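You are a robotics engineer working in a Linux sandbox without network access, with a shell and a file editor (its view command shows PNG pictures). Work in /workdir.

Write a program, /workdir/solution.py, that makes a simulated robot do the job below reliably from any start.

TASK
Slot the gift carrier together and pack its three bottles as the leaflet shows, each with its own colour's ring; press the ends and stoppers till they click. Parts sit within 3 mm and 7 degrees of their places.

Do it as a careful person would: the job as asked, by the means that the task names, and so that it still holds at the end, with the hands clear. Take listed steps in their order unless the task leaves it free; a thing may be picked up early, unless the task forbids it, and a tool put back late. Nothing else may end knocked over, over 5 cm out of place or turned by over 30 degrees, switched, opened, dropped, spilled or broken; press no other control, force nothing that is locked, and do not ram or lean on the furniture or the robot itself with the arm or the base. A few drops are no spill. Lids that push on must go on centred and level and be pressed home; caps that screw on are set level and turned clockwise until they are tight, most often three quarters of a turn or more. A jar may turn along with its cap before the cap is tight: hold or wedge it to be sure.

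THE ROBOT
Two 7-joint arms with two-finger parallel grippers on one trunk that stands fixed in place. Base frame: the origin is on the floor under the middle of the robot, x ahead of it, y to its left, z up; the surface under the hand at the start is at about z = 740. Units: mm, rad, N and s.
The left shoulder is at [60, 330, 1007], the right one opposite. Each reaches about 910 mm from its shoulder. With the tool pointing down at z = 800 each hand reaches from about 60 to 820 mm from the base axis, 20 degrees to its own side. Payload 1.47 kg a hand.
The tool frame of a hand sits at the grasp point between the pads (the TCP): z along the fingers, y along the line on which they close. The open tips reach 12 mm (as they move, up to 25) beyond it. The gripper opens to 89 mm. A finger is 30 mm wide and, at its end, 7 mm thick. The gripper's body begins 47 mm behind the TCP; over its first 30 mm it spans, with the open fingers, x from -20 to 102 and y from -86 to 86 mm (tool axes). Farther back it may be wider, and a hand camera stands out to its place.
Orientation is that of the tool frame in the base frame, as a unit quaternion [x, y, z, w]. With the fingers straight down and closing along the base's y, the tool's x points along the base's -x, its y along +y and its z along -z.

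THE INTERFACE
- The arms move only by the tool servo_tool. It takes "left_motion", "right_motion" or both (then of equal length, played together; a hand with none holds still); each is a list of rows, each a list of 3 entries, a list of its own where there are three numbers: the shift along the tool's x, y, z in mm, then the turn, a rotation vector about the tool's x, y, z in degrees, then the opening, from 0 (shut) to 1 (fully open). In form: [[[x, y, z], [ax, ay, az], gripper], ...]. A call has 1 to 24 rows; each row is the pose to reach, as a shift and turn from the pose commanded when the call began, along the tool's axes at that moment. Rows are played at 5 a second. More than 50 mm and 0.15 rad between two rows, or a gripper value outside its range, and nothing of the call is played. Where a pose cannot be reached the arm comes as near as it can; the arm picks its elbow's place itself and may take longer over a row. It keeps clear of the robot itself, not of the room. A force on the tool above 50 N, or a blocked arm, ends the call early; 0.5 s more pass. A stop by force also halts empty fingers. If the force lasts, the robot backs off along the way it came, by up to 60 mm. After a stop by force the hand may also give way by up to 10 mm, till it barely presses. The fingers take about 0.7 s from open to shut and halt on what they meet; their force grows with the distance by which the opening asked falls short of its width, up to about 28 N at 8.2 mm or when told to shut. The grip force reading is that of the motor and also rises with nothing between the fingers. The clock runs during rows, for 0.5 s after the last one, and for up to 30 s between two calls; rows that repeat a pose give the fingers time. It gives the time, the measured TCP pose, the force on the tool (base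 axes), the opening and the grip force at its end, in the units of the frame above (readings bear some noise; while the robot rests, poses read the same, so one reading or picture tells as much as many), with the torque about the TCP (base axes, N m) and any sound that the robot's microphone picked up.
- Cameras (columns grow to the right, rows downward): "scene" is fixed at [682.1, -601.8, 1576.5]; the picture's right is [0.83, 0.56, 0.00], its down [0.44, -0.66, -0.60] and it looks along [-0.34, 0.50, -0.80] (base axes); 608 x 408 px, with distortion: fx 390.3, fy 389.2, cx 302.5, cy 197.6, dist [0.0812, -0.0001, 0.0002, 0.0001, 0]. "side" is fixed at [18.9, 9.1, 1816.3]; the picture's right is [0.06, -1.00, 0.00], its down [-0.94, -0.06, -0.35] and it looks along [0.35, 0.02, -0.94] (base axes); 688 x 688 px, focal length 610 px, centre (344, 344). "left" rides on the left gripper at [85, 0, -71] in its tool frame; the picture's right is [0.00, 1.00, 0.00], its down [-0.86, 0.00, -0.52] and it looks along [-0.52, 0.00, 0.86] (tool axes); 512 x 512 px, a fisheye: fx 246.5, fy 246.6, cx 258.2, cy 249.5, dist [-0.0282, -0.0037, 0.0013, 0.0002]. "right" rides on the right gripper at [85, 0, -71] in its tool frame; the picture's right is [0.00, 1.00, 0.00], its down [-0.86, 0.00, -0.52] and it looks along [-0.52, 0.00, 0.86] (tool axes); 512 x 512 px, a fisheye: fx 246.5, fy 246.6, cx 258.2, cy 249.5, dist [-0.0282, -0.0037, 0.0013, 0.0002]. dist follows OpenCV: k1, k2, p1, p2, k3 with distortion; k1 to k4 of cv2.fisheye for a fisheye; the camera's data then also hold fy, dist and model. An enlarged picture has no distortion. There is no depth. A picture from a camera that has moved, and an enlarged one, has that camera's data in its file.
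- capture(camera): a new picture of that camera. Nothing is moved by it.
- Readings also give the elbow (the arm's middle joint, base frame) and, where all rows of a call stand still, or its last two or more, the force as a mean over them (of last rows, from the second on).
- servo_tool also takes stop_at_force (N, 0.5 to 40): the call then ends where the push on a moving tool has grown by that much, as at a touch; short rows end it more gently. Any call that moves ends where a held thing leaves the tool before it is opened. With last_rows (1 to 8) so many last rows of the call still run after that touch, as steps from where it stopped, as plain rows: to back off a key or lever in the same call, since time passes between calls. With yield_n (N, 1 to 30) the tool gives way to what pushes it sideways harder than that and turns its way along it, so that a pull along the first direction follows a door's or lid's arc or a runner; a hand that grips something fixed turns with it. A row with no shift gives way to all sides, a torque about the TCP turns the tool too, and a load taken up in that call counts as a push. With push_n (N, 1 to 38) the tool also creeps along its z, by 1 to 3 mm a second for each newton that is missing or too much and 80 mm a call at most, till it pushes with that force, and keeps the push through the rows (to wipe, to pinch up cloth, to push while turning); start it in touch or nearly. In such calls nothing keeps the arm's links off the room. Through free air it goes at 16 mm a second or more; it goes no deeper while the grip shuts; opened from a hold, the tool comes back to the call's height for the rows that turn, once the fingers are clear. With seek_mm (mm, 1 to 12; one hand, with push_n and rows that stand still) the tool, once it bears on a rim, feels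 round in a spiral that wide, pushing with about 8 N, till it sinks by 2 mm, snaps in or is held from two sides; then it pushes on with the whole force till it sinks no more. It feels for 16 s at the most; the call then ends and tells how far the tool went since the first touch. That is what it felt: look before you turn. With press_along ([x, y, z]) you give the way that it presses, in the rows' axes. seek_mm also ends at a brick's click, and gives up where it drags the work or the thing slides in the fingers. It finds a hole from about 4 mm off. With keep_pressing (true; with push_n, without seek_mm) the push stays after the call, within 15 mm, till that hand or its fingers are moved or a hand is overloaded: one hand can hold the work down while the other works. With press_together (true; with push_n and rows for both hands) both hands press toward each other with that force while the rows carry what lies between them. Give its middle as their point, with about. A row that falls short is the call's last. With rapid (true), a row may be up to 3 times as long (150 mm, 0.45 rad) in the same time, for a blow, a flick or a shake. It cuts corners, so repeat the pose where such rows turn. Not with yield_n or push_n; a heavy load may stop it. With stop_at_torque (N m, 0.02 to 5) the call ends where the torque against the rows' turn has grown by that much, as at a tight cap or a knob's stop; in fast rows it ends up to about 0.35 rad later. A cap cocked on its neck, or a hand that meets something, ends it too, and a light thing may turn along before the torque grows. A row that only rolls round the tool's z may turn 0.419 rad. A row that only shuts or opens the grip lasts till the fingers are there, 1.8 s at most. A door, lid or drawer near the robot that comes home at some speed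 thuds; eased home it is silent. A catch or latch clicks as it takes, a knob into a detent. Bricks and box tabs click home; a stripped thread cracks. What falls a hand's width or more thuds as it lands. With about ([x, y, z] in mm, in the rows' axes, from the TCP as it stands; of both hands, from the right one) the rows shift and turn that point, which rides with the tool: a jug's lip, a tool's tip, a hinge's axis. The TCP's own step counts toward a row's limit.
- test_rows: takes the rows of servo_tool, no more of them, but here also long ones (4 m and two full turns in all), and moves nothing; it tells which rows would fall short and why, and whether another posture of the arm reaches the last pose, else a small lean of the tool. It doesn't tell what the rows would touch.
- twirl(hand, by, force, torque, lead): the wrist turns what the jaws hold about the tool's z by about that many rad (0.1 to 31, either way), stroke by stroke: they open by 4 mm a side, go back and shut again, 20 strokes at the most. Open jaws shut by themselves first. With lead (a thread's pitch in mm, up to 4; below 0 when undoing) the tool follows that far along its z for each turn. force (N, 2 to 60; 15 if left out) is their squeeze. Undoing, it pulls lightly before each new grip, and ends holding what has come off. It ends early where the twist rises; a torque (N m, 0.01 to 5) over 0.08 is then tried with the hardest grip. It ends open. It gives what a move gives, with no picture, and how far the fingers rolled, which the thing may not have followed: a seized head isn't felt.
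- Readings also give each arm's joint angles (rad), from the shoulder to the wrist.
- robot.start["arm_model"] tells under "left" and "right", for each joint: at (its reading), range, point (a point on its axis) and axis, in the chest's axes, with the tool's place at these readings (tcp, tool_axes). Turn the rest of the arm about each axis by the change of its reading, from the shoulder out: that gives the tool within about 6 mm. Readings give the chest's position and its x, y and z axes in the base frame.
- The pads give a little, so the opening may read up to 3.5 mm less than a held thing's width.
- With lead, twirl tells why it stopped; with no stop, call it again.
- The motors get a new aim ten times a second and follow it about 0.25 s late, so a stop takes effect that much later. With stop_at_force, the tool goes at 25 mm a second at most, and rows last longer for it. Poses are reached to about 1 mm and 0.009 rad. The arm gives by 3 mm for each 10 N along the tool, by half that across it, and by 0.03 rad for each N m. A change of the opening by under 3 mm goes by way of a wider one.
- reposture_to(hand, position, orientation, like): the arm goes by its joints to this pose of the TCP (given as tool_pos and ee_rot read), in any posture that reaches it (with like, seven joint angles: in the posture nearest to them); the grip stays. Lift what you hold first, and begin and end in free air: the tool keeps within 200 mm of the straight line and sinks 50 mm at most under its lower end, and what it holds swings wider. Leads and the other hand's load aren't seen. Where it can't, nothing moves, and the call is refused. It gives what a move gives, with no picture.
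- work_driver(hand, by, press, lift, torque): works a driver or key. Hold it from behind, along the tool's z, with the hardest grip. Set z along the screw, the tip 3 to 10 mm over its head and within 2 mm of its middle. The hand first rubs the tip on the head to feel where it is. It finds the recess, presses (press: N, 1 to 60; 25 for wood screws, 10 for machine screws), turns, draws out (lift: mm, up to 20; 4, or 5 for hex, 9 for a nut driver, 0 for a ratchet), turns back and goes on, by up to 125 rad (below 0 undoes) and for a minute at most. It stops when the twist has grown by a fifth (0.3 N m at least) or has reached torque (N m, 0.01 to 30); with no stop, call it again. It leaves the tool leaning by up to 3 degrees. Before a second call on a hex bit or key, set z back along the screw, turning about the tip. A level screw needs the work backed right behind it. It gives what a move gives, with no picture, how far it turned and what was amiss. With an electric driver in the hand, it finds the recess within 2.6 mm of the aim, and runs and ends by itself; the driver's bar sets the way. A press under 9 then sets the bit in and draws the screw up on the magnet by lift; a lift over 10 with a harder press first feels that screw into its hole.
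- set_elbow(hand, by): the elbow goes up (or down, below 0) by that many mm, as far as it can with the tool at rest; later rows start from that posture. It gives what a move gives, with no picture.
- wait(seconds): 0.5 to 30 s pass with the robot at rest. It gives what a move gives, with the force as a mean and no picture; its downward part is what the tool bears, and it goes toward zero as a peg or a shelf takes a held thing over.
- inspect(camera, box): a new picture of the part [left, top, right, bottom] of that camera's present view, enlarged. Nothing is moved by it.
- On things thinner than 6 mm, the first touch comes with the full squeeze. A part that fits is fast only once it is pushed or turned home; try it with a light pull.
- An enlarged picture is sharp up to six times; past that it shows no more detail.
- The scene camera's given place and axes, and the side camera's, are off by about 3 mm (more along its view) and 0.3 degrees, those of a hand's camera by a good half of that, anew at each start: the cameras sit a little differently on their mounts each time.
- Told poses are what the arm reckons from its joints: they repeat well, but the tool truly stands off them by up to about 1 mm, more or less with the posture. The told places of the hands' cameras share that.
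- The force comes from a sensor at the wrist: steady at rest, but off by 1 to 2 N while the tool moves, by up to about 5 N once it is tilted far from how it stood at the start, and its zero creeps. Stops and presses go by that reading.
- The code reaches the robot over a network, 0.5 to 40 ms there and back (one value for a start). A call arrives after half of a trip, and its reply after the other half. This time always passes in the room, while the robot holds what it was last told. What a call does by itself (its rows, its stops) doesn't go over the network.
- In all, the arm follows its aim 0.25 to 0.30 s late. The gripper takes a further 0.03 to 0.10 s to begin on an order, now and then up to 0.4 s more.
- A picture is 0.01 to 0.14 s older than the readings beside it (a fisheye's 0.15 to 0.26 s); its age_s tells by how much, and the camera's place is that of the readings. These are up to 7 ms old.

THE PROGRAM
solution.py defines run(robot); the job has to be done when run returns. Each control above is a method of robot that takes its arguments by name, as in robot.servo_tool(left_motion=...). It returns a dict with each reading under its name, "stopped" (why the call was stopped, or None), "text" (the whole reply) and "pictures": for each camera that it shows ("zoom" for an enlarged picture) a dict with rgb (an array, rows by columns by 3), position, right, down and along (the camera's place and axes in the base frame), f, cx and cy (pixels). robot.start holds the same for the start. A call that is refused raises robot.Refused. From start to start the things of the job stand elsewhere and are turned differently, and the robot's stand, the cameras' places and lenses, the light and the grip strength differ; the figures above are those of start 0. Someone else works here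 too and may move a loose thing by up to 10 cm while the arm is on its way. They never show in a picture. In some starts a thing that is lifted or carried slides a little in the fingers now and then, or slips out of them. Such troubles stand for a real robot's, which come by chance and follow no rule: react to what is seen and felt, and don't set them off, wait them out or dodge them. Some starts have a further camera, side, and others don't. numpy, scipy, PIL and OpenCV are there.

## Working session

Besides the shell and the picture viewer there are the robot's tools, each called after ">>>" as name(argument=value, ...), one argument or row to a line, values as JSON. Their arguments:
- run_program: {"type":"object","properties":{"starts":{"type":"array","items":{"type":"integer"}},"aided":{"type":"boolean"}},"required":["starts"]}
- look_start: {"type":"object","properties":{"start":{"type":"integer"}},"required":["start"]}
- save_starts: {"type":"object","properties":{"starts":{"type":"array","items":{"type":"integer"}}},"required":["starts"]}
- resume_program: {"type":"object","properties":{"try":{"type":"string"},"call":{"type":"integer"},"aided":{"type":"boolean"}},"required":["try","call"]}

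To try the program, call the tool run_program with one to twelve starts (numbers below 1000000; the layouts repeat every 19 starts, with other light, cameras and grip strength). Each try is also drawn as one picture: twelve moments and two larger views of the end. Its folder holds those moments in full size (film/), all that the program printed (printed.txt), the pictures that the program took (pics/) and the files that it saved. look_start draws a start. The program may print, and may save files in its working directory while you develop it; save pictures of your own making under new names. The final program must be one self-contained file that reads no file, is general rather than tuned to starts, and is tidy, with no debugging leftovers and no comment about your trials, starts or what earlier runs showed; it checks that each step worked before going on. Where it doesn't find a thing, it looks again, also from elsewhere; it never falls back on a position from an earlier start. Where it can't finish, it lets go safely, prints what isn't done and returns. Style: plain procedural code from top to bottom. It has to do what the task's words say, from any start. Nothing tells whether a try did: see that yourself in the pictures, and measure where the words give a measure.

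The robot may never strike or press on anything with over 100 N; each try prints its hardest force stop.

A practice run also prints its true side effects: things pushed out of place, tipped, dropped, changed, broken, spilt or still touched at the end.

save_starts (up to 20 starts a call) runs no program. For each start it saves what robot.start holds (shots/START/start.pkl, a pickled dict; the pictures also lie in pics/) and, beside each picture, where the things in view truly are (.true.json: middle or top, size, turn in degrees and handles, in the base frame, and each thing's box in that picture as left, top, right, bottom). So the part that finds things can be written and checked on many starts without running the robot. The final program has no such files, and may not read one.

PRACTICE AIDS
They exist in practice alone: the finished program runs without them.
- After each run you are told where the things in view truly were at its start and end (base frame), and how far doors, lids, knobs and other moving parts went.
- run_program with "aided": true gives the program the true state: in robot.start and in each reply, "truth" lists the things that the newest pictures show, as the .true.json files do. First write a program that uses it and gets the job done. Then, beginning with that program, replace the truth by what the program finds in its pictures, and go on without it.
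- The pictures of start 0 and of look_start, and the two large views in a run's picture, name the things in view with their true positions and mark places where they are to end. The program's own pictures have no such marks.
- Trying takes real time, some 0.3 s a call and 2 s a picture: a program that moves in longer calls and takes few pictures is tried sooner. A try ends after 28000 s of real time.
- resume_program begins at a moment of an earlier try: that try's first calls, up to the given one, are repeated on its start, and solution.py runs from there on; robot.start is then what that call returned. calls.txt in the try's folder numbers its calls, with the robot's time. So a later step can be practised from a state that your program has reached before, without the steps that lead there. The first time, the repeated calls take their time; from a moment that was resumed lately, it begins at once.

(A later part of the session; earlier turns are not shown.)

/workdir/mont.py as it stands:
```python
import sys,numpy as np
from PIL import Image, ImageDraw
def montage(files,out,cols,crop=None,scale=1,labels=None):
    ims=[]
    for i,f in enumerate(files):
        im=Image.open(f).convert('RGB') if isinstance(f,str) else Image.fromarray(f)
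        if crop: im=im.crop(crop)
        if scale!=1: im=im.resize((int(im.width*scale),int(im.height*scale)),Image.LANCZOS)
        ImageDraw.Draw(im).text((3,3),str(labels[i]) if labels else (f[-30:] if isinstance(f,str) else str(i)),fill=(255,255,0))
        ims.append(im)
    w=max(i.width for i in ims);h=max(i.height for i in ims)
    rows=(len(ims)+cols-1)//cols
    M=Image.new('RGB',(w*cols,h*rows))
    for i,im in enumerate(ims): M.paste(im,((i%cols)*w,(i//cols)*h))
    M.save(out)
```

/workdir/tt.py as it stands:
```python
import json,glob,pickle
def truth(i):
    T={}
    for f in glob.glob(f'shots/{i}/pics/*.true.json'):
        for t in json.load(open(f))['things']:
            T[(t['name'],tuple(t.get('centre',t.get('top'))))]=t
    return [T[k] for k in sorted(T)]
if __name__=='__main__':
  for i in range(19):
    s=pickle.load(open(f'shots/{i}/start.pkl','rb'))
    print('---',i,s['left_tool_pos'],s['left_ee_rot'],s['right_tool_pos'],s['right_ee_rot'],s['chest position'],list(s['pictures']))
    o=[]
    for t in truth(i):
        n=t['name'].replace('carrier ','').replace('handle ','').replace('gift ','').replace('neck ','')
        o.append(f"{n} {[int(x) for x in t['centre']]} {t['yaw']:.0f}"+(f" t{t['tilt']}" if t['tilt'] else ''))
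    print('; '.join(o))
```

```bash
cd /workdir && cat src/g_job.py; cat lg.sh; grep -n "def true_mount" -A42 src/b_vision.py; grep -n "def measure" -A45 src/b_vision.py
```

```text
# ---------------------------------------------------------------- making room

def tips_below(thing, seat):
    """How far the fingertips reach below the held thing when it is turned as at the seat."""
    seated = dict(thing, pose=seat)
    return max(0.0, height_over_tips(seated, seat @ thing["grip"], thing["width"]) - np.ptp(outline_of(seated)[:, 2]))


def put_down(cell, hand, seat):
    """Sets the held thing down at the seat, by touch, and looks whether it stays there; True if it is let go."""
    thing = cell["held"][hand]
    above = shift(z=35 + tips_below(thing, seat)) @ seat @ thing["grip"]
    if not (fly(cell, hand, above, descend=False) and move(cell, hand, above, stride=5.0, rest=2, stop_at_force=8)):
        return False
    sight_held(cell, hand, look(cell, hand, outline_of(thing)))
    tip, axes = inverse(thing["grip"])[:3, 3], (turn(z=yaw_of(seat))[:3, :3] * [1, 1, -1]).T
    fall = tips_below(thing, seat)
    if not feel_in(cell, hand, shift(z=11 + fall) @ seat @ thing["grip"], tip, axes, (2.0, 0.6, 4.0, 2.8), 8):
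        return False
    height = thing["pose"][2, 3] - seat[2, 3] - fall
    move(cell, hand, shift(z=-height - 3) @ cell["aim"][hand], stride=1.0, stop_at_force=2.5)
    let_go(cell, hand, "loose")
    thing["pose"] = shift(*(thing["pose"] - seat)[:2, 3]) @ seat
    if not sight_thing(cell, thing, [look(cell, hand, outline_of(thing))], 2.0):
        find_again(cell, thing)
    return True


def free_hand(cell, hand, guesses=()):
    """Sets what the hand holds down where it was, or on a free spot; looks for it if it has slipped out."""
    thing = cell["held"][hand]
    if still_held(cell, hand):
        maps, fingers = room_maps(cell), hand_points(thing["width"] + 7)
        seats = free_spots(cell, thing, of_kind(cell["things"], "floor"))
        seats.insert(3 * (thing["kind"] == "bar"), thing["rested"])
        tools = [shift(z=4 + tips_below(thing, seat)) @ seat @ thing["grip"] for seat in seats]
        seats = [seat for seat, tool in zip(seats, tools) if station_cost(maps, hand, tool, fingers) < np.inf]
        for seat in seats[:4]:
            if still_held(cell, hand) and put_down(cell, hand, seat):
                return
    if not still_held(cell, hand):
        cell["held"][hand] = None
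        move(cell, hand, shift(z=40) @ cell["aim"][hand], stride=8.0, stop_at_force=10)
        find_again(cell, thing, [thing["rested"], *guesses])


def set_aside(cell, thing, later=None, floors=()):
    """Moves a thing to a free spot, from which it can go to its place in the later world if one is given.

    False if there is no way to try it.
    """
    drops = [0.0, 8.0, 16.0] if lying_plate(thing) else [0.0]
    spots = free_spots(cell, thing, list(floors) + of_kind(cell["things"], "floor")) if can_take(cell, thing) else []
    for spot in spots:
        plan = plan_move(cell, thing, {"pose": spot, "gate": (35 + drops[-1]) * spot[2, :3], "drops": drops})
        if plan and later:
            moved = dict(thing, pose=spot)
            others = [other for other in later[0]["things"] if other.get("real", other) is not thing]
            plan = plan_move(dict(later[0], things=others + [moved]), moved, later[1]) and plan
        if plan:
            log('ASIDE', thing["kind"], at(thing), spot[:3, 3], brief(plan))  #dev
            if pick(cell, thing, plan):
                put_down(cell, plan["hand"], plan["seat"])
            return True
    return False


def free_ways(cell, thing, things, lengths):
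    """Ways along the thing's axes on which it could slide among the things."""
    maps = room_maps(dict(cell, things=things), [thing])
    for length, angle in product(lengths, range(0, 360, 90)):
        way = turn(z=yaw_of(thing["pose"]) + angle)[:3, 0] * length
        if all(room_on_ground(cell, maps, thing["kind"], shift(*way * part) @ thing["pose"]) >= 0
               for part in spaced(0.15, 1, 6 / length)):
            yield way


def push(cell, thing, plan):
    """Pushes a low thing along with the fingertips; True if it is found after that."""
    hand, cell["opening"][hand], start, way = plan
    log('PUSH', thing["kind"], at(thing), way, hand, start[:3, 3], start[:3, 2])  #dev
    before, high, force = middle_of(thing)[0], shift(z=90), 16 if thing["kind"] == "floor" else 7
    if not travel(cell, hand, high @ start):
        return False
    views = [look(cell, hand, outline_of(thing))]
    if not in_sight(cell, thing, views) or sight_thing(cell, thing, views, 2.5):
        start = shift(*(middle_of(thing)[0] - before)[:2]) @ start
        if move(cell, hand, shift(z=25) @ start, start, stride=8.0, stop_at_force=5):
            move(cell, hand, shift(*way + 7 * unit(way)) @ start, stride=4.0, stop_at_force=force)
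            thing["pose"] = shift(*(cell["aim"][hand] - start)[:3, 3] * [1, 1, 0] - 7 * unit(way)) @ thing["pose"]
        back = shift(*-5 * unit(way)) @ cell["aim"][hand]
        move(cell, hand, back, back, high @ back, stride=8.0, rest=2)
        view = look(cell, hand, outline_of(thing))
        if thing["pose"][2, 2] > 0.998 and sighted(cell, [thing], [view], (5, 5, 0.5, 0.1, 0.1, 4)):
            return True
    return find_carrier(cell) if thing["kind"] == "floor" else find_again(cell, thing)


def push_free(cell, thing):
    """Pushes a low thing that the fingers cannot get round out into the open."""
    plan = (fallen(thing) or thing["kind"] not in ("end", "bottle")) and plan_freeing(cell, thing)
    log('FREEING', thing["kind"], at(thing), bool(plan))  #dev
    if plan:
        cell["pushed to"].append(thing["pose"][:3, 3] + plan[-1])
        push(cell, thing, plan)


def move_floor(cell):
    """Pushes the floor to where every part can be fitted, after clearing the way."""
    floor = of_kind(cell["things"], "floor")[0]
    fixed = [thing for thing in cell["things"] if thing["kind"] not in GRIPS]
    loose = [thing for thing in cell["things"] if thing["kind"] in GRIPS]
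    options = []
    for way in free_ways(cell, floor, fixed, (30, 55, 90)):
        sweep = [dict(floor, pose=shift(*way * part) @ floor["pose"]) for part in (0.3, 0.65, 1)]
        blockers = [thing for thing in loose
                    if min(distance_to_carrier(stage, outline_of(thing)) for stage in sweep) < 12]
        cost = np.linalg.norm(sweep[-1]["pose"][:2, 3] - [470, 20]) + 40 * len(blockers)
        options.append((cost, way, sweep, blockers))
    for _, way, sweep, blockers in sorted(options, key=lambda option: option[0])[:6]:
        rest = [thing for thing in cell["things"] if not any(thing is other for other in blockers + [floor])]
        snags = rehearse(dict(cell, things=rest + sweep[-1:]))
        plan = plan_push(dict(cell, things=rest + [floor]), floor, way)
        if plan and all(can_place(world, thing["kind"], place) for world, thing, place in snags):
            return set_aside(cell, blockers[0], floors=sweep) if blockers else push(cell, floor, plan)
    return False


def make_room(cell):
    """Moves one thing that would be in the way later on, or out of reach by then; False if there is none."""
    floor = of_kind(cell["things"], "floor")[0]
    loose = sorted((thing for thing in cell["things"] if thing["kind"] in GRIPS and thing["state"] == "loose"),
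                   key=lambda thing: distance_to_carrier(floor, outline_of(thing)))
    if loose and distance_to_carrier(floor, outline_of(loose[0])) < 1.5:
        if not set_aside(cell, loose[0]):
            push_free(cell, loose[0])
        return True
    for world, thing, place in rehearse(cell):
        log('SNAG', thing["kind"], at(thing))  #dev
        if not can_place(world, thing["kind"], place):
            for blocker in loose[:4]:
                rest = [other for other in world["things"] if other["real"] is not blocker or other["state"] == "set"]
                if can_place(dict(world, things=rest), thing["kind"], place):
                    set_aside(cell, blocker)
                    return True
            return len(built_parts(cell)) == 1 and move_floor(cell)
        elif not can_take(world, thing):
            thing = thing["real"]
            if can_take(cell, thing):
                set_aside(cell, thing, (world, place))
                return True
            for blocker in sorted(loose, key=lambda other: np.linalg.norm((other["pose"] - thing["pose"])[:2, 3]))[1:4]:
                if can_take(dict(cell, things=[other for other in cell["things"] if other is not blocker]), thing):
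                    set_aside(cell, blocker)
                    return True
    return False


def make_handy(cell, thing, place):
    """Brings a thing that cannot go to its place in one grip to where it can."""
    plan = face_down(thing) and plan_turning(cell, thing)
    if plan:
        log('TURN', at(thing), brief(plan), plan["swings"]["left"][0][2, 3])  #dev
        turn_over(cell, thing, plan)
        return
    if thing["kind"] == "bar" and not fallen(thing) and not can_take(cell, thing):
        rest = [other for other in cell["things"] if other is not thing]
        for way in free_ways(cell, thing, rest, (40, 60, 85, 115)):
            short = dict(thing, pose=shift(*way - 8 * unit(way)) @ thing["pose"])
            plan = plan_push(cell, thing, way)
            if plan and can_take(dict(cell, things=rest), short):
                push(cell, thing, plan)
                return
    if not set_aside(cell, thing, (cell, place)):
        push_free(cell, thing)


# ---------------------------------------------------------------- the job

def bring_and_fit(cell, hand, plan, seat, gate):
    """Takes the held part to the carrier, fits it and lets go; seat and gate are poses on the floor."""
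    thing, floor = cell["held"][hand], of_kind(cell["things"], "floor")[0]
    anchor = anchor_for(cell, thing["kind"], seat)
    if thing["kind"] == "bar":
        return fit_bar(cell, hand, seat, np.sign((inverse(seat) @ gate)[0, 3]))
    done = (fly(cell, hand, floor["pose"] @ gate @ thing["grip"], descend=False)
            and sight_carrier(cell, look(cell, hand, outline_of(floor)), 2.5)
            and move(cell, hand, floor["pose"] @ gate @ thing["grip"])
            and fit_part(cell, hand, anchor, inverse(anchor["seat"]) @ seat, plan["drop"]))
    if done:
        let_go(cell, hand, "set", floor["pose"][:3, :3] @ (gate - seat)[:3, 3] * [1, 1, 0])
        thing.update(seat=seat, pose=anchor["pose"] @ inverse(anchor["seat"]) @ seat)
    return done


def stays_in_seat(cell, hand, part):
    """Looks at a part that has been let go; where it seems not to be in its seat, looks again from two sides."""
    move(cell, hand, shift(z=40) @ cell["aim"][hand], rest=2)
    view = look(cell, hand, np.r_[outline_of(part), around(middle_of(part)[0], 60)])
    log('   CHECK', in_sight(cell, part, [view]))  #dev
    if sight_carrier(cell, view, 1.0) and seen_in_seat(cell, part, [view]):
        return True
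    return seen_in_seat(cell, part, find_carrier(cell))


def try_step(cell, kind, colour, seat):
    """Fetches a part of that kind and colour and fits it at its seat on the floor; True once it is there."""
    plan, thing = plan_step(cell, kind, colour, seat)
    floor = of_kind(cell["things"], "floor")[0]
    if not plan or face_down(thing):
        make_handy(cell, thing, place_on_carrier(cell["things"], kind, seat))
        return False
    log('STEP', colour, kind, seat[:2, 3], brief(plan), round(time.time() - T0))  #dev
    turned, gate = (inverse(floor["pose"]) @ plan[name] for name in ("seat", "gate"))
    hand = plan["hand"]
    cell["tried"].append(plan)
    if not pick(cell, thing, plan):
        return False
    if not bring_and_fit(cell, hand, plan, turned, gate):
        if cell["held"][hand]:
            free_hand(cell, hand, [floor["pose"] @ turned])
    elif cell["clicked"] or kind == "bar" or stays_in_seat(cell, hand, thing):
        return True
    else:
        find_again(cell, thing)
    if not any(cell["held"].values()):
        find_carrier(cell)
    for other in of_kind(cell["things"], kind, colour):
        offset = outline_of(other) - outline_of(dict(other, pose=floor["pose"] @ turned))
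        if other["state"] == "loose" and kind not in CLICKING and np.abs(offset).max() < 2.5:
            other.update(state="set", seat=turned)
            return True
    return False


def build(cell):
    """Works through the steps; gives up on one that fails again and again, or whose part is nowhere."""
    failures = 0
    while cell["steps"] and failures < 8 and not any(cell["held"].values()):
        kind, colour, seat = cell["steps"][0]
        if not any(thing["state"] == "loose" for thing in of_kind(cell["things"], kind, colour)):
            failures += 4
            search_table(cell, [], kind, lost=True)
        elif cell["rearranged"]:
            cell["rearranged"] = cell["clearings"] < 12 and make_room(cell)
            cell["clearings"] += cell["rearranged"]
        elif try_step(cell, kind, colour, seat):
            failures, cell["tried"], cell["steps"] = 0, [], cell["steps"][1:]
        else:
            failures += 1
        for hand in HANDS:
            if cell["held"][hand]:
                free_hand(cell, hand)


def faults_of_carrier(cell):
    """Looks the carrier over; gives the parts that are not seen in their places, not even from right beside them."""
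    views = find_carrier(cell)
    floor, *parts = built_parts(cell)
    faults = [part for part in parts if not views or not seen_in_seat(cell, part, views, 0.2)]
    for aside in (130, -130):
        if faults:
            views = look_down_at(cell, *carry(floor["pose"], (faults[0]["seat"][0, 3], aside, 0))[:2])
            faults = [part for part in faults if not (in_sight(cell, part, views) and seen_in_seat(cell, part, views))]
            log('FAULTS', [name_of(part) for part in faults])  #dev
    return faults


def leave(cell):
    """Lowers whatever is still in a hand where it came from, lets go, and takes the hands away."""
    for hand in HANDS:
        thing = cell["held"][hand]
        if thing:
            fly(cell, hand, shift(*(thing["rested"] - thing["pose"])[:2, 3]) @ cell["aim"][hand], descend=False)
            fall = outline_of(thing)[:, 2].min() - TABLE
            move(cell, hand, shift(z=-fall) @ cell["aim"][hand], stride=5.0, stop_at_force=3)
            let_go(cell, hand, "loose")
        park(cell, hand)


def run(robot):
    cell = new_cell(robot)
    try:
        survey(cell)
        for floor in of_kind(cell["things"], "floor"):
            floor["pose"] = floor["pose"] @ turn(z=180 * (floor["pose"][1, 0] < 0))
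            build(cell)
        for part in [] if cell["steps"] else faults_of_carrier(cell):
            print("Not seen in its place:", name_of(part))
    except (robot.Refused, ValueError, IndexError) as trouble:
        print("Cannot go on:", trouble)
        import traceback; log('EXC', traceback.format_exc())  #dev
    if cell["steps"]:
        print("Not done:", ", ".join(name_of({"kind": kind, "colour": colour}) for kind, colour, _ in cell["steps"]))
    leave(cell)
    log('END', time.time() - T0)  #dev
#!/bin/bash
# lg.sh START [all]  : newest log of that start
d=$(ls -d /workdir/runs/*_start$1 | tail -1)
if [ -z "$2" ]; then grep -v '^    \. [^!]*$' $d/log.txt | grep -v '^  find\|^world' | sed 's/ lag \[[^]]*\]//; s/stopped in row.*/STOP/; s/  */ /g' | tr -d "'" | cut -c1-200; else sed 's/stopped in row.*/STOP/; s/  */ /g' $d/log.txt | tr -d "'"| cut -c1-220; fi
295:def true_mount(mount, views, things, others):
296-    """The camera's place on the hand that makes views from all round agree about the things."""
297-    start = mount
298-    for blur in (3.0, 2.0, 1.3, 0.8, 0.6, 0.5, 0.45):
299-        matrix, vector = np.diag(MOUNT_SPREAD ** -2.0), -untwist(inverse(start) @ mount) / MOUNT_SPREAD ** 2
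300-        seen, parts = [dict(view, pose=view["tool"] @ mount) for view in views], []
301-        for thing in things:
302-            offsets, strengths, slopes = all_clues([thing], seen, others, thing["pose"], 2 * blur + 1.5)
303-            weights, aims = weigh_clues(offsets, strengths, np.zeros(len(offsets)), blur)
304-            weighted = slopes.T * weights * min(1.0, 1200 / (len(weights) + 1))
305-            normal, pull = weighted @ slopes, weighted @ aims
306-            pull[2] -= (thing["pose"][2, 3] - thing["base"]) / LIES_FLAT[2] ** 2
307-            own = np.linalg.inv(normal[:6, :6] + np.diag(np.array(LIES_FLAT) ** -2.0))
308-            matrix += normal[6:, 6:] - normal[6:, :6] @ own @ normal[:6, 6:]
309-            vector += pull[6:] - normal[6:, :6] @ own @ pull[:6]
310-            parts.append((own @ pull[:6], own @ normal[:6, 6:]))
311-        step = np.linalg.solve(matrix, vector)
312-        mount = mount @ twist(step)
313-        for thing, (alone, coupling) in zip(things, parts):
314-            thing["pose"] = thing["pose"] @ twist((alone - coupling @ step) * [1, 1, 1, 0, 0, 1])
315-    return mount
252:def measure(group, views, others, spread, frame=None):
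253-    """Moves the group as one onto its edges in the views; gives the share of edges that are met.
254-
255-    The spread says how far off the group may be, along and about the axes of the frame.
256-    Of the bar's edges, the few that tell its place lengthwise count the most.
257-    """
258-    spread = np.array(spread, float)
259-    start = frame = group[0]["pose"] if frame is None else frame
260-    size = max(np.linalg.norm(middle_of(thing)[0] - frame[:3, 3]) + middle_of(thing)[1] for thing in group)
261-    reach = 2 * np.hypot(spread[:3].max(), 0.7 * size * np.radians(spread[3:].max())) + 1.5
262-    draws = np.random.default_rng(0).normal(size=(1200, 6)) * np.linspace(0, 1.3, 1200)[:, None]
263-    weights = np.zeros(0)
264-    for stage, (reach, blurs) in enumerate([(reach, (1.5, 1.0, 0.8)), (3.0, (0.8, 0.6, 0.5, 0.45, 0.45))]):
265-        offsets, strengths, slopes = all_clues(group, views, others, frame, reach)
266-        if len(offsets) < 8:
267-            return 0.0
268-        slopes, done, steps = slopes[:, :6], untwist(inverse(start) @ frame), np.zeros((1, 6))
269-        lengthwise = slopes[:, :3] @ frame[:3, :3].T @ group[0]["pose"][:3, 0]
270-        telling = 1 + 12 * lengthwise ** 2 * (group[0]["kind"] == "bar")
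271-        if stage == 0:
272-            few = slice(None, None, len(offsets) // 400 + 1)
273-            misses = offsets[few] - (draws * spread @ slopes[few].T)[..., None]
274-            scores = (strengths[few] / (1 + (misses / (0.8 + reach / 10)) ** 2)).max(2).mean(1)
275-            steps = (draws * spread)[np.argsort(0.002 * (draws ** 2).sum(1) - scores)[:8]]
276-        results = []
277-        for step in steps:
278-            for blur in blurs:
279-                weights, aims = weigh_clues(offsets, strengths, slopes @ step, blur)
280-                weighted = slopes.T * weights * min(1.0, 300 / len(weights))
281-                stiffness = weighted @ slopes + np.diag(spread ** -2.0)
282-                step = np.linalg.solve(stiffness, weighted @ aims - done / spread ** 2)
283-            results.append((np.average(weights, weights=telling) - 0.002 * ((step / spread) ** 2).sum(), step))
284-        moved = frame @ twist(max(results, key=lambda result: result[0])[1])
285-        for thing in group:
286-            thing["pose"] = moved @ inverse(frame) @ thing["pose"]
287-        frame = moved
288-    return float(np.average(weights, weights=telling) / 0.75)
289-
290-
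291-LIES_FLAT = (3.0, 3.0, 0.4, 0.08, 0.08, 2.0)
292-MOUNT_SPREAD = np.array([2.0, 2.0, 3.0, 0.2, 0.2, 0.2])
293-
294-
295-def true_mount(mount, views, things, others):
296-    """The camera's place on the hand that makes views from all round agree about the things."""
297-    start = mount
```

```bash
cd /workdir && ./lg.sh 200 | head -40; cat dev/strip.py; cat dev/dv.py; grep -h "mount" runs/046_*/log.txt | cut -c1-200
```

```text
table [ 255. 940. -560. 675.] {left: array([4.72, 4.91, 5.05], dtype=float32), right: array([4.88, 4.99, 5.09], dtype=float32)}
 elbow left 27 [-152.0, 347.9, 1214.9]
 elbow right 18 [98.1, -215.1, 1279.1]
 mount right [-6.91 2.15 2.21 0.85 0.98 0.7 ] (413.1,69.5,740.0,2.8) [1060, 832, 1060, 832, 1060, 845]
 elbow right 79 [-59.0, -340.1, 1280.1]
 mount left [-0.91 -1.54 4.7 0.08 0.05 0.05] (409.9,64.9,740.1,4.6) [1059, 832, 1060, 846, 1060, 832]
FOUND floor [(473.8,87.6,740.0,3.1)err [ 1.8 -1.4 0. ]] truth [([472.0, 89.0, 748.0], -177.0, 0)]
STEP light end [94.5 0. ] left tilt 0 at [ 0. 0. 174.] turn 0 open 17.0 drop 0.0 cost 7.7 668
 see v26 end 1 met 0.95 share 0.95 (516.7,396.3,744.4,1.7) [-1.6 0.2 -0.7 0. 0. 0.2] err [ 2.7 -1.3 -1.6]
 see v27 end 1 met 0.98 share 0.97 (516.3,396.4,743.3,1.5) [-0.4 0.1 -1.1 0. 0. -0.2] err [ 2.3 -1.3 -2.7]
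 see v29 floor 1 met 0.78 share 0.91 (470.4,85.6,738.0,3.7) [-3.6 -1.8 -2. -0. -0.1 0.6] err [-1.7 -3.4 -2. ]
 . 217 l n20 force=4 [552.4 90.8 954.4] F [-0.2 0.2 0.1] w 8.8 g 27.8 ! STOP
 SLID 1.4
 see v30 floor 1 met 0.83 share 0.90 (471.1,86.1,736.5,3.6) [ 0.8 0.5 -2.4 -0.1 -0.1 -0. ] err [-0.9 -2.9 -3.5]
 held v30 end [1. 0.92] [ 0.1 0.3 0. -0.1 0.1 0.1] err [-0.2 -2.5 -0. ]
 feel [0. 0.] [0.8 0.07 4.88]
 . 226 l n5 force=16.0 [566.1 90.7 944. ] F [-1.5 1. 0.6] w 9.2 g 27.8 ! heard: snap STOP
 home? 3.4 True
STEP light end [-94.5 0. ] left tilt 0 at [ 0. 0. 174.] turn 0 open 25.0 drop 0.0 cost 3.9 725
 see v31 end 1 met 0.96 share 0.95 (516.0,445.4,744.5,0.9) [-1.1 0.8 -0.6 0. 0. -0.5] err [ 2.9 -0.7 -1.5]
 see v32 end 1 met 0.98 share 0.95 (515.5,445.3,743.0,0.9) [-0.5 -0.1 -1.5 0. 0. -0.1] err [ 2.4 -0.7 -3. ]
 see v34 floor 2 met 0.81 share 0.86 (470.6,86.8,737.3,3.5) [-0.4 0.7 -1. -0.1 0. -0.1] err [-1.4 -2.2 -2.7]
 . 252 l n19 force=4 [391.1 81.5 954.3] F [-0.5 0.8 -0.2] w 8.8 g 27.8 ! STOP
 SLID 2.0
 see v35 floor 2 met 0.85 share 0.89 (471.2,86.8,736.9,3.4) [ 0.6 -0. -1.8 -0.1 0. -0.2] err [-0.8 -2.1 -3.1]
 held v35 end [1.02 0.95] [-0.2 0.3 0. -0.2 -0.1 0.1] err [-0.6 -2.4 -2.4]
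 feel [0. 0.] [-0.1 0.26 5. ]
 . 260 l n5 force=16.0 [377.5 81.1 943.9] F [-1.4 1.6 0.3] w 8.8 g 28.1 ! heard: snap STOP
 home? 1.0 True
STEP light side [ 0. 31.] left tilt 0 at [-23. 0. 24.] turn 0 open 22.0 drop 0.0 cost 6.0 768
 see v36 side 1 met 1.00 share 0.95 (362.5,344.8,744.8,91.4) [ 4.3 4.5 -0.7 0. -0. -0.1] err [ 0.5 2.8 -1.2]
 see v37 side 1 met 0.99 share 0.96 (362.4,344.8,743.7,91.5) [-0. 0.1 -1. 0. -0. 0. ] err [ 0.4 2.8 -2.3]
 see v39 floor 3 met 0.89 share 0.91 (473.5,89.0,737.8,3.5) [ 2.4 2. -0.7 0. -0.1 0.2] err [ 1.4 -0. -2.2]
 see v40 floor 3 met 0.95 share 0.90 (473.9,89.5,737.0,3.3) [ 0.5 0.5 -1.9 0. -0. -0.2] err [ 1.9 0.5 -3. ]
 held v40 side [1.03 0.97 0.99 0.82 0.96] [ 0.1 0.1 0.2 0. -0.1 0.1] err [ 2.6 0.2 -0.3]
 feel [0. 0.] [0.43 0.97 8.24]
 . 293 l n13 force=11.0 [448.9 119.1 812.4] F [-0.9 -0.1 1.2] w 5.9 g 27.5 ! STOP
 home? 3.2 False
 COAXED 2.0
 CHECK True
"""strip.py RUN_startN:first:last[:step] ... -> v/a.png"""
import sys,glob,os
from PIL import Image, ImageDraw
P=[]
for a in sys.argv[1:]:
    r,lo,hi,*s=a.split(':')
    F=[f for f in sorted(glob.glob(f'runs/{r}/pics/*zoom.png'),key=lambda f:int(os.path.basename(f).split('_')[0])) if int(lo)<=int(os.path.basename(f).split('_')[0])<=int(hi)]
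    P+=[(r,f) for f in F[::int(s[0]) if s else 1]]
W=300; cols=6; im=Image.new('RGB',(W*cols,W*((len(P)+cols-1)//cols)))
for k,(r,f) in enumerate(P):
    a=Image.open(f).convert('RGB'); a.thumbnail((W,W)); ImageDraw.Draw(a).text((4,4),r[-3:]+' '+os.path.basename(f)[:3],fill=(255,0,255)); im.paste(a,(W*(k%cols),W*(k//cols)))
im.save('v/a.png'); print(len(P))
"""offline helpers"""
import sys,json,glob,re,ast,pickle,time,copy,os
os.environ['OPENBLAS_NUM_THREADS']='1'
sys.path.insert(0,'/workdir'); sys.path.insert(0,'/workdir/dev')
def log(*a): pass
def shot(*a): pass
for f in sorted(glob.glob('/workdir/src/*.py')): exec(compile(open(f).read(),f,'exec'))
np.set_printoptions(suppress=True,precision=2,linewidth=200); cv2.setNumThreads(1)
from mont import montage
from tt import truth
MOUNT0=np.eye(4); MOUNT0[:3,:3]=Rotation.from_matrix(np.array([[0,1,0],[-.8556,0,-.5176],[-.5176,0,.8556]]).T).as_matrix(); MOUNT0[:3,3]=85,0,-71.2
def loadv(f,hand=None,w=89):
    c=json.load(open(f.replace('.png','.json'))); rgb=cv2.imread(f)[:,:,::-1].astype(np.float32)
    P=np.eye(4); P[:3,:3]=Rotation.from_matrix(np.array([c['right'],c['down'],c['along']]).T).as_matrix(); P[:3,3]=c['position']
    v=dict(rgb=rgb,pose=P,focal=np.array([c['f'],c.get('fy',c['f'])]),centre=np.array([c['cx'],c['cy']]),dist=c.get('dist',[0]*4),model=c.get('model','pinhole'),covers=[],hand=hand,file=f,clear=np.ones(rgb.shape[:2],bool))
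    if hand: v['tool']=P@inverse(MOUNT0); v=mask_out(v,np.delete(hand_solids(w),[4,5],0),v['tool'],2)
    return v
HT={'floor':16,'end':214,'side':50,'divider':52,'bar':12,'bottle':150,'ring':12,'stopper':26,'peg':34}
def tthings(L):
    out=[]
    for t in L:
        n=t['name'].split(); k=n[-1]
        if k not in HT: continue
        col=n[0] if k in('bottle','ring') else {'end':'light','side':'light','peg':'green'}.get(k,'dark')
        T=standing(*t['centre'],t['yaw']+(90 if k in('end','divider') else 0))@turn(x=90 if t['tilt']==90 else 0)@shift(z=-HT[k]/2)
        out.append(new_thing(k,col,T))
    return out
def rdir(st): return glob.glob(f'/workdir/runs/00[78]_start{st}')[0]
def survey(st,zoom=True):
    d=rdir(st)+'/pics/'
    if zoom: F=sorted(glob.glob(d+'*zoom.png'))[:8]
    else: F=[f for f in sorted(glob.glob(d+'*left.png')+glob.glob(d+'*right.png')) if '000_' not in f][:8]
    V=[loadv(f,'left' if i<4 else 'right') for i,f in enumerate(F)]
    for h in (V[:4],V[4:]):
        r=table_colour(h)
        for v in h: v['table']=r
    return V
def overlay(v,things,others=None,s=2):
    im=cv2.resize((v['rgb']*np.where(v['clear'],1,.6)[...,None]).astype(np.uint8),None,fx=s,fy=s,interpolation=cv2.INTER_CUBIC)
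    for t in things:
        r=edge_samples(t,v,others if others is not None else things)
        for u,k in zip(project(v,r[:,:3]),r[:,6:9].any(1)):
            cv2.circle(im,tuple(np.round(((u+.5)*s-.5)*8).astype(int).tolist()),5,(255,0,255) if k else (0,255,255),-1,cv2.LINE_AA,3)
    return im
def calviews(st,hand):
    L=[l for l in open(rdir(st)+'/log.txt') if l.startswith(hand+' pos')][:4]
    F=sorted(glob.glob(rdir(st)+'/pics/*zoom.png'))[8:]; F=F[:4] if hand=='left' else F[6:10]
    V=[]
    for l,f in zip(L,F):
        p,q=[ast.literal_eval(x) for x in re.findall(r'\[[^\]]*\]',l)[:2]]
        v=loadv(f,hand); T=shift(*p); T[:3,:3]=Rotation.from_quat(q).as_matrix(); v['told']=v['pose']; v['tool']=T; v['pose']=T@MOUNT0; V.append(v)
    return V
def runview(run,n):
    d=glob.glob(f'/workdir/runs/{run}')[0]; V=pickle.load(open(d+'/views.pkl','rb'))
    F=[f for f in sorted(glob.glob(d+'/pics/*.png'),key=lambda f:int(os.path.basename(f).split('_')[0])) if not os.path.basename(f).startswith('000_')]
    v=dict(V[n]); v['rgb']=cv2.imread(F[n])[:,:,::-1].astype(np.float32); v['clear']=np.ones(v['rgb'].shape[:2],bool); v['file']=F[n]; v['n']=n
    return mask_out(v,np.delete(hand_solids(v['w']),[3,4,5],0),v['tool'],0.3)
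  mount right [ 0.41  0.43  3.48 -0.09  0.   -0.04] (413.2,68.4,740.1,3.1) [1060, 832, 1060, 832, 1060, 832]
  mount left [-0.35  2.04  0.31  0.09  0.03 -0.01] (411.9,69.8,740.0,3.0) [1060, 832, 1060, 832, 1060, 832]
  mount right [ 0.19 -1.52  2.62 -0.08 -0.01 -0.02] (538.0,82.2,740.1,96.8) [1061, 832, 1060, 832, 1060, 832]
  mount left [-2.09  0.62  3.23 -0.06 -0.04 -0.02] (539.2,81.4,740.0,96.7) [1060, 832, 1060, 832, 1060, 832]
  mount right [ 0.9  -0.71  1.15  0.12 -0.07 -0.06] (491.6,-0.3,740.0,116.5) [1060, 832, 1060, 832, 1060, 832]
  mount left [-0.94 -0.45  1.03 -0.21 -0.05  0.  ] (491.4,0.9,740.0,116.7) [1060, 832, 1059, 832, 1060, 832]
  mount right [ 0.05 -0.29 -0.26  0.23 -0.04 -0.06] (595.1,-95.3,740.0,89.9) [1060, 832, 1060, 832, 1060, 832]
  mount left [-0.39 -0.72 -3.99  0.18 -0.1  -0.08] (595.1,-94.6,740.0,90.0) [1059, 832, 1059, 832, 1060, 832]
  mount right [-2.18 -0.05  0.98 -0.01 -0.04  0.01] (627.9,15.0,740.0,89.9) [1060, 922, 1060, 922, 1060, 922]
  mount left [ 0.04  0.94 -0.33 -0.17 -0.13 -0.07] (627.0,14.3,740.0,90.1) [1060, 877, 1060, 922, 1060, 844]
  mount right [-1.84  0.7  -1.72  0.06 -0.02  0.05] (537.7,31.0,740.0,7.5) [1059, 832, 1060, 832, 1060, 832]
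  mount left [ 2.25 -0.   -2.84 -0.19  0.1   0.  ] (537.1,32.1,740.0,7.5) [1060, 832, 1061, 832, 1060, 832]
  mount right [-0.41 -1.77  1.7   0.06 -0.03 -0.01] (391.8,-123.6,740.1,5.4) [1061, 832, 1060, 833, 1060, 833]
  mount left [-0.    1.33 -1.8  -0.1  -0.04 -0.03] (391.3,-123.1,740.0,5.3) [1060, 832, 1060, 832, 1060, 832]
  mount right [-6.91  2.15  2.21  0.85  0.98  0.7 ] (413.1,69.5,740.0,2.8) [1060, 832, 1060, 832, 1060, 845]
  mount left [-0.91 -1.54  4.7   0.08  0.05  0.05] (409.9,64.9,740.1,4.6) [1059, 832, 1060, 846, 1060, 832]
  mount right [-1.2  -1.18  1.82 -0.03  0.12  0.1 ] (444.9,64.0,740.1,89.6) [1061, 833, 1061, 832, 1060, 832]
  mount left [ 1.32 -0.19 -0.21  0.03  0.22  0.08] (444.4,64.6,740.0,89.9) [1060, 832, 1060, 833, 1060, 832]
  mount right [-0.17 -0.89 -0.41 -0.14 -0.06 -0.01] (410.1,-110.9,740.0,138.9) [1060, 832, 1060, 832, 1060, 832]
  mount left [ 0.32  0.   -0.48 -0.02 -0.15 -0.08] (409.5,-110.5,740.0,139.0) [1060, 832, 1060, 832, 1060, 832]
  mount right [-0.2  -1.88 -2.91  0.06  0.1   0.1 ] (384.3,53.2,740.0,32.7) [1060, 832, 1060, 832, 1060, 832]
  mount left [-1.01 -0.35  1.22  0.   -0.11 -0.08] (384.2,53.6,740.0,32.6) [1060, 832, 1060, 832, 1060, 832]
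  mount right [-1.61  3.57  0.03  0.65 -0.02  0.05] (531.8,42.1,739.9,6.2) [1060, 832, 1059, 832, 1060, 843]
  mount left [-0.87 -1.69 -2.35  0.03  0.13  0.12] (532.9,40.7,740.0,5.9) [1060, 832, 1060, 832, 1060, 832]
```

```bash
cd /workdir && ./lg.sh 203 | grep -n "" | tail -120 | cut -c1-210
```

```text
244:PUSH bar (447.2,441.9,737.8,-0.7,L0.9) [79.99 -0.93 -0. ] left [305.7 443.5 768.9] [ 0. 0. -1.]
245: see v133 bar 1 met 1.02 share 0.95 (447.8,440.4,737.9,-0.1,L0.9) [ 0.6 -1.5 0.1 0. -0. 0.5] err [-0.1 0.3 -2.1]
246: see v134 bar 1 met 1.03 share 0.97 (528.5,440.0,737.9,-0.6,L0.9) [ 0.7 0.5 0. -0. -0. -0.4] err [ 0.5 0.9 -2.1]
247:ASIDE bar (528.5,440.0,737.9,-0.6,L0.9) [462.09 -56.94 740. ] left tilt 0 at [90. 0. 7.] turn 0 open 32.0 drop 0.0 cost 22.2
248: see v135 bar 1 met 0.98 share 0.96 (527.5,439.6,738.5,-0.5,L1.0) [-1. -0.4 0.6 0. 0.1 0.1] err [-0.5 0.5 -1.5]
249: see v136 bar 1 met 0.94 share 0.97 (527.3,439.3,738.6,-0.6,L0.9) [-0.1 -0.3 0.1 -0. -0. -0.1] err [-0.6 0.2 -1.4]
250: . 887 l n5 force=7 [621.4 431.6 800.2] F [0.7 0.9 0.6] w 34.0 g 0.6 ! STOP
251: elbow left 18 [-67.9, 363.0, 1273.0]
252: elbow right 18 [-27.0, -349.0, 1291.2]
253: CARRIER [0.55 0.55 0.15 0.15 0.13 0.25 0.14] (384.6,53.1,740.1,32.5)
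254:FOUND bar [(528.1,445.8,743.4,0.3,L1.7)err [ 1.2 -0.1 3.4]] truth [([527.0, 446.0, 746.0], -180.0, 0)]
255:SNAG bar (528.1,445.8,743.4,0.3,L1.7)
256:SNAG peg (486.8,276.9,748.1,L92.4)
257:SNAG peg (487.3,275.9,753.0,L91.0)
258:ASIDE bar (528.1,445.8,743.4,0.3,L1.7) [462.09 -56.94 740. ] left tilt 0 at [90. 0. 2.] turn 0 open 32.0 drop 0.0 cost 7.2
259: see v141 bar 1 met 0.83 share 0.92 (527.1,445.6,743.8,0.4,L1.8) [-1. -0.3 0.4 0. 0.1 0.2] err [ 0.3 -0.3 3.8]
260: . 929 l n8 [618.2 448.3 806. ] F [0.8 0.6 1. ] w 31.6 g 0.3 ! stops so far: 1, the hardest at 50 N STOP
261: . 934 l n20 [ 383.9 143.3 1105.8] F [-0.1 0.9 -0.4] w 88.3 g 0.1 ! stops so far: 1, the hardest at 50 N
262: . 937 l n11 [ 340.2 410.4 1130. ] F [0.3 0.6 0.2] w 88.3 g 0.1 ! stops so far: 1, the hardest at 50 N
263: . 940 r n15 [ 383.8 -36.3 1104.1] F [ 0. 0.4 -0.2] w 88.8 g 0.1 ! stops so far: 1, the hardest at 50 N
264: CARRIER [0.59 0.59 0.15 0.14 0.13 0.35 0.14] (384.3,53.5,740.1,32.5)
265: . 946 r n15 [ 340.2 -450.4 1129. ] F [0. 0.4 0.3] w 88.8 g 0.0 ! stops so far: 1, the hardest at 50 N
266: . 949 l n10 [ 566.8 505.4 1105.2] F [-0.1 0.7 -0.4] w 88.3 g 0.1 ! stops so far: 1, the hardest at 50 N
267: . 951 l n7 [ 476.3 385.9 1104.9] F [-0.3 1. -0.4] w 88.3 g 0.0 ! stops so far: 1, the hardest at 50 N
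268:FOUND bar [(528.0,445.9,742.7,0.4,L2.0)err [1. 0. 2.6]] truth [([527.0, 446.0, 746.0], -180.0, 0)]
269:SNAG peg (486.8,276.9,748.1,L92.4)
270:SNAG peg (487.3,275.9,753.0,L91.0)
271:STEP dark bar [0. 0.] left tilt 27 at [ 9. 0. 14.] turn 0 open 24.0 drop None cost 32.4 1732
272: . 962 l n9 [526.9 447.8 944.7] F [-0.1 1. -0.2] w 24.3 g 0.0 ! stops so far: 1, the hardest at 50 N
273: see v146 bar 1 met 0.98 share 0.96 (527.8,445.9,740.7,0.3,L1.9) [-0.2 0.1 -2. 0. -0.1 -0.1] err [0.8 0.1 0.7]
274: . 964 l n8 [526.2 446.8 796.3] F [ 0. 1. -0.3] w 24.3 g 0.0 ! stops so far: 1, the hardest at 50 N
275: see v147 bar 1 met 1.00 share 0.97 (527.7,445.6,740.4,0.2,L1.9) [-0. -0.3 -0.3 0. -0.1 -0.1] err [ 0.8 -0.2 0.4]
276: . 966 l n4 force=7 [525.4 445.9 776.8] F [ 0.4 0.5 -0.6] w 24.3 g 0.4 ! stops so far: 1, the hardest at 50 N
277: . 972 l n4 [525.3 445.7 776.7] F [-0.4 -0.6 -0.4] w 20.8 g 22.9 ! stops so far: 1, the hardest at 50 N
278: . 974 l n4 [525.2 446. 776.7] F [-0.2 0.8 -0.3] w 24.3 g 0.1 ! stops so far: 1, the hardest at 50 N
279: . 974 l n2 [525.5 447.9 796.6] F [-0.3 0.8 -0.4] w 24.3 g 0.1 ! stops so far: 1, the hardest at 50 N
280: . 979 l n20 [ 383.3 143.5 1105.8] F [-0.2 0.9 -0.5] w 88.8 g 0.1 ! stops so far: 1, the hardest at 50 N
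281: . 982 l n10 [ 340.1 410.4 1129.6] F [0.5 0.6 0.1] w 88.8 g 0.1 ! stops so far: 1, the hardest at 50 N
282: elbow left 19 [-69.0, 358.1, 1274.0]
283: . 987 r n15 [ 384.2 -36.4 1104.4] F [ 0.1 0.7 -0.1] w 88.8 g 0.1 ! stops so far: 1, the hardest at 50 N
284: CARRIER [0.56 0.56 0.31 0.14 0.13 0.14 0.35] (384.7,53.7,740.4,32.6)
285: . 993 r n15 [ 340.2 -450.1 1130. ] F [ 0.5 0.8 -0.4] w 88.8 g 0.0 ! stops so far: 1, the hardest at 50 N
286: . 995 l n10 [ 566.3 506.6 1104.4] F [-0.2 0.7 -0.4] w 88.8 g 0.1 ! stops so far: 1, the hardest at 50 N
287: . 997 l n7 [ 476.8 386.3 1105.5] F [-0.2 1. -0.5] w 88.8 g 0.0 ! stops so far: 1, the hardest at 50 N
288:FOUND bar [(527.0,447.3,740.7,0.5,L2.9)err [ 0. -0.4 0.7]] truth [([527.0, 448.0, 746.0], -180.0, 0)]
289:SNAG peg (486.8,276.9,748.1,L92.4)
290:SNAG peg (487.3,275.9,753.0,L91.0)
291:STEP dark bar [0. 0.] left tilt 0 at [-30. 0. 2.] turn 0 open 24.0 drop None cost 11.0 1784
292: . 1008 l n10 [497.3 449.8 944.7] F [0.4 0.2 0.5] w 23.5 g 0.0 ! stops so far: 1, the hardest at 50 N
293: see v152 bar 1 met 1.03 share 0.95 (527.2,447.4,740.2,0.5,L2.9) [ 0.2 0.1 -0.5 0. -0.1 0. ] err [ 0.2 -0.3 0.2]
294: . 1010 l n9 [497.2 450.1 793.5] F [0.3 0. 0.5] w 23.5 g 0.1 ! stops so far: 1, the hardest at 50 N
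295: see v153 bar 1 met 1.03 share 0.97 (527.1,447.3,740.2,0.4,L2.9) [-0. -0.1 -0. 0. -0.1 -0. ] err [ 0.1 -0.4 0.2]
296: . 1012 l n5 force=7 [497.8 448.9 775.4] F [0. 0.4 1.5] w 23.5 g 0.0 ! stops so far: 1, the hardest at 50 N STOP
297: . 1013 l n4 [497.8 448.7 775.4] F [0.5 0.2 0.6] w 23.5 g 0.0 ! stops so far: 1, the hardest at 50 N
298: . 1014 l n2 [496.8 449.6 793.9] F [0.4 0. 0.4] w 23.5 g 0.1 ! stops so far: 1, the hardest at 50 N
299: . 1019 l n20 [ 382.6 144. 1104.8] F [-0.2 0.6 -0.3] w 88.3 g 0.0 ! stops so far: 1, the hardest at 50 N
300: . 1021 l n10 [ 339.8 410.1 1129.9] F [0.4 0.2 0.8] w 88.3 g 0.1 ! stops so far: 1, the hardest at 50 N
301: . 1025 r n15 [ 383.6 -35.7 1104. ] F [0.7 0.2 0.3] w 88.8 g 0.1 ! stops so far: 1, the hardest at 50 N
302: CARRIER [0.58 0.58 0.15 0.14 0.14 0.35 0.13] (384.9,53.7,740.5,32.5)
303: . 1031 r n15 [ 339.7 -449.8 1129.9] F [0.5 0.4 0. ] w 88.8 g 0.1 ! stops so far: 1, the hardest at 50 N
304: . 1034 l n10 [ 565.3 507.8 1104.5] F [-0.1 0.6 -0.2] w 88.3 g 0.2 ! stops so far: 1, the hardest at 50 N
305: . 1036 l n7 [ 475.3 387.8 1104.6] F [ 0.1 0.6 -0.2] w 88.3 g 0.1 ! stops so far: 1, the hardest at 50 N
306:FOUND bar [(526.7,446.8,740.9,0.5,L3.2)err [-0.4 -0.9 0.9]] truth [([527.0, 448.0, 746.0], -180.0, 0)]
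307:SNAG peg (486.8,276.9,748.1,L92.4)
308:SNAG peg (487.3,275.9,753.0,L91.0)
309:STEP dark bar [0. 0.] left tilt 0 at [-30. 0. 2.] turn 0 open 24.0 drop None cost 11.0 1834
310: . 1046 l n10 [496.8 449.6 944.8] F [0.5 0.1 0.4] w 24.0 g 0.0 ! stops so far: 1, the hardest at 50 N
311: see v158 bar 1 met 1.04 share 0.96 (527.7,447.1,740.6,0.4,L3.2) [ 1.1 0.3 -0.3 0. -0. -0. ] err [ 0.7 -0.5 0.6]
312: . 1048 l n8 [497.3 450. 794.1] F [0.4 0.1 0.7] w 24.0 g 0.0 ! stops so far: 1, the hardest at 50 N
313: see v159 bar 1 met 1.03 share 0.96 (527.7,447.2,740.5,0.5,L3.1) [-0. 0.1 -0.1 0. 0.1 0. ] err [ 0.7 -0.5 0.5]
314: . 1050 l n5 force=7 [498. 449.4 775.4] F [0.1 0.4 1.5] w 24.0 g 0.0 ! stops so far: 1, the hardest at 50 N STOP
315: . 1052 l n4 [498.1 449.1 775.4] F [0.2 0.1 1. ] w 24.0 g 0.1 ! stops so far: 1, the hardest at 50 N
316: . 1052 l n2 [497. 449.7 794.1] F [0.3 0.1 0.5] w 24.0 g 0.1 ! stops so far: 1, the hardest at 50 N
317: . 1057 l n20 [ 384. 143. 1105.4] F [-0.2 0.4 -0.2] w 88.8 g 0.2 ! stops so far: 1, the hardest at 50 N
318: . 1060 l n10 [ 340.3 409.9 1129.7] F [0.4 0.1 0.6] w 88.8 g 0.0 ! stops so far: 1, the hardest at 50 N
319: . 1063 r n15 [ 383.1 -35.6 1104.9] F [0.8 0.6 0.1] w 88.8 g 0.1 ! stops so far: 1, the hardest at 50 N
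320: CARRIER [0.55 0.55 0.25 0.15 0.15 0.34 0.13] (384.9,53.3,740.6,32.5)
321: . 1069 r n15 [ 339.5 -450. 1130.3] F [0.6 0.3 0. ] w 88.8 g 0.1 ! stops so far: 1, the hardest at 50 N
322: . 1072 l n10 [ 566.7 507.3 1105.6] F [-0.3 0.5 0.1] w 88.8 g 0.0 ! stops so far: 1, the hardest at 50 N
323: . 1074 l n7 [ 477. 387.5 1105.6] F [-0.2 0.6 -0.1] w 88.8 g 0.0 ! stops so far: 1, the hardest at 50 N
324:FOUND bar [(527.2,447.3,740.5,0.4,L2.9)err [ 0.2 -0.4 0.5]] truth [([527.0, 448.0, 746.0], -180.0, 0)]
325:SNAG peg (486.8,276.9,748.1,L92.4)
326:SNAG peg (487.3,275.9,753.0,L91.0)
327:STEP dark bar [0. 0.] left tilt -14 at [-37. 0. 5.] turn 0 open 24.0 drop None cost 13.9 1878
328: . 1084 l n10 [496.3 450.1 944.1] F [0.5 0.2 0.9] w 23.5 g 0.1 ! stops so far: 1, the hardest at 50 N
329: see v164 bar 1 met 0.97 share 0.98 (527.7,447.7,740.2,0.4,L2.9) [ 0.4 0.4 -0.3 -0. -0.1 -0.1] err [ 0.7 -0. 0.2]
330: . 1086 l n8 [496.6 450.2 795.1] F [ 0.7 -0.1 0.8] w 23.5 g 0.1 ! stops so far: 1, the hardest at 50 N
331: see v165 bar 1 met 0.97 share 0.97 (527.7,447.5,740.4,0.4,L2.9) [ 0. -0.2 0.2 -0. -0. 0. ] err [ 0.7 -0.2 0.4]
332: . 1088 l n5 force=7 [498.1 447.3 776.1] F [ 0.8 -1.6 0.8] w 24.0 g 0.9 ! stops so far: 1, the hardest at 50 N STOP
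333: . 1090 l n4 [498. 447.5 776.1] F [ 0.7 -1.7 0.6] w 24.0 g 1.4 ! stops so far: 1, the hardest at 50 N
334: . 1090 l n2 [496.2 451. 795.6] F [ 0.6 -0.3 0.6] w 23.5 g 0.1 ! stops so far: 1, the hardest at 50 N
335: . 1095 l n20 [ 383.3 144.6 1105.5] F [-0.4 0.6 -0.2] w 88.3 g 0.1 ! stops so far: 1, the hardest at 50 N
336: . 1098 l n10 [ 339.1 410.9 1129.8] F [0.2 0. 0.5] w 88.3 g 0.1 ! stops so far: 1, the hardest at 50 N
337: elbow left 26 [-69.1, 363.9, 1273.1]
338: . 1102 r n15 [ 382.9 -36.6 1105. ] F [0.9 0.8 0.2] w 88.8 g 0.0 ! stops so far: 1, the hardest at 50 N
339: CARRIER [0.59 0.59 0.15 0.15 0.14 0.36 0.14] (384.8,53.4,740.5,32.5)
340: . 1108 r n15 [ 339.4 -449.5 1130.3] F [0.8 0.6 0.4] w 88.8 g 0.0 ! stops so far: 1, the hardest at 50 N
341: . 1111 l n10 [ 566.2 507.7 1105. ] F [-0.8 0.5 0. ] w 88.3 g 0.0 ! stops so far: 1, the hardest at 50 N
342: . 1113 l n7 [ 476.2 387.9 1105. ] F [-0.4 0.7 -0.1] w 88.3 g 0.1 ! stops so far: 1, the hardest at 50 N
343:FOUND bar [(527.3,447.7,741.5,0.5,L1.8)err [ 0.4 -0.2 1.5]] truth [([527.0, 448.0, 746.0], -180.0, 0)]
344:SNAG peg (486.8,276.9,748.1,L92.4)
345:SNAG peg (487.3,275.9,753.0,L91.0)
346:STEP dark bar [0. 0.] left tilt -14 at [23. 0. 5.] turn 0 open 24.0 drop None cost 13.9 1922
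347: . 1124 l n11 [557.5 449.3 944. ] F [0.7 0.2 0.9] w 24.0 g 0.1 ! stops so far: 1, the hardest at 50 N
348: see v170 bar 1 met 1.02 share 0.95 (527.8,447.9,739.8,0.5,L1.7) [ 0.5 0.3 -1.6 -0. -0.3 0.1] err [ 0.8 0.1 -0.2]
349: . 1126 l n8 [557.1 449.4 795.8] F [0.5 0.1 0.7] w 24.0 g 0.1 ! stops so far: 1, the hardest at 50 N
350: see v171 bar 1 met 1.00 share 0.96 (527.5,447.8,739.6,0.4,L1.7) [-0.3 -0.1 -0.3 -0. -0.1 -0.1] err [ 0.5 0. -0.4]
351: . 1128 l n5 force=7 [557.5 448.4 776. ] F [0.6 0. 0.9] w 24.0 g 0.1 ! stops so far: 1, the hardest at 50 N STOP
352: . 1129 l n4 [557.7 448.3 776.3] F [0.6 0.1 0.6] w 24.0 g 0.2 ! stops so far: 1, the hardest at 50 N
353: . 1130 l n2 [556.9 450.2 796. ] F [0.5 0.1 0.8] w 24.0 g 0.2 ! stops so far: 1, the hardest at 50 N
354: . 1135 l n20 [ 383.1 143.6 1105.2] F [-0.3 0.8 -0.3] w 88.8 g 0.1 ! stops so far: 1, the hardest at 50 N
355: . 1137 l n10 [ 339.1 409.8 1130. ] F [0.3 0.2 0.6] w 88.8 g 0.0 ! stops so far: 1, the hardest at 50 N
356: . 1141 r n15 [ 383.8 -35.1 1105.1] F [1.5 0.6 0.5] w 88.8 g 0.0 ! stops so far: 1, the hardest at 50 N
357: CARRIER [0.6 0.6 0.32 0.15 0.14 0.13 0.36] (384.7,53.7,740.4,32.4)
358: . 1147 r n15 [ 339.9 -450.2 1129.8] F [0.8 0.8 0.3] w 88.8 g 0.1 ! stops so far: 1, the hardest at 50 N
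359: . 1149 l n10 [ 565.8 507.7 1104.8] F [-0.2 0.5 -0.1] w 88.8 g 0.0 ! stops so far: 1, the hardest at 50 N
360: . 1151 l n7 [ 475.8 388.6 1105.1] F [-0.3 0.5 -0.1] w 88.8 g 0.0 ! stops so far: 1, the hardest at 50 N
361:FOUND bar [(527.1,449.0,741.5,0.7,L1.1)err [0.2 0.9 1.5]] truth [([527.0, 448.0, 746.0], -179.0, 0)]
362: . 1160 l n8 [ 339.9 410.3 1130. ] F [0.4 0.1 0.6] w 88.8 g 0.2 ! stops so far: 1, the hardest at 50 N
363:END 1974.2459309101105
```

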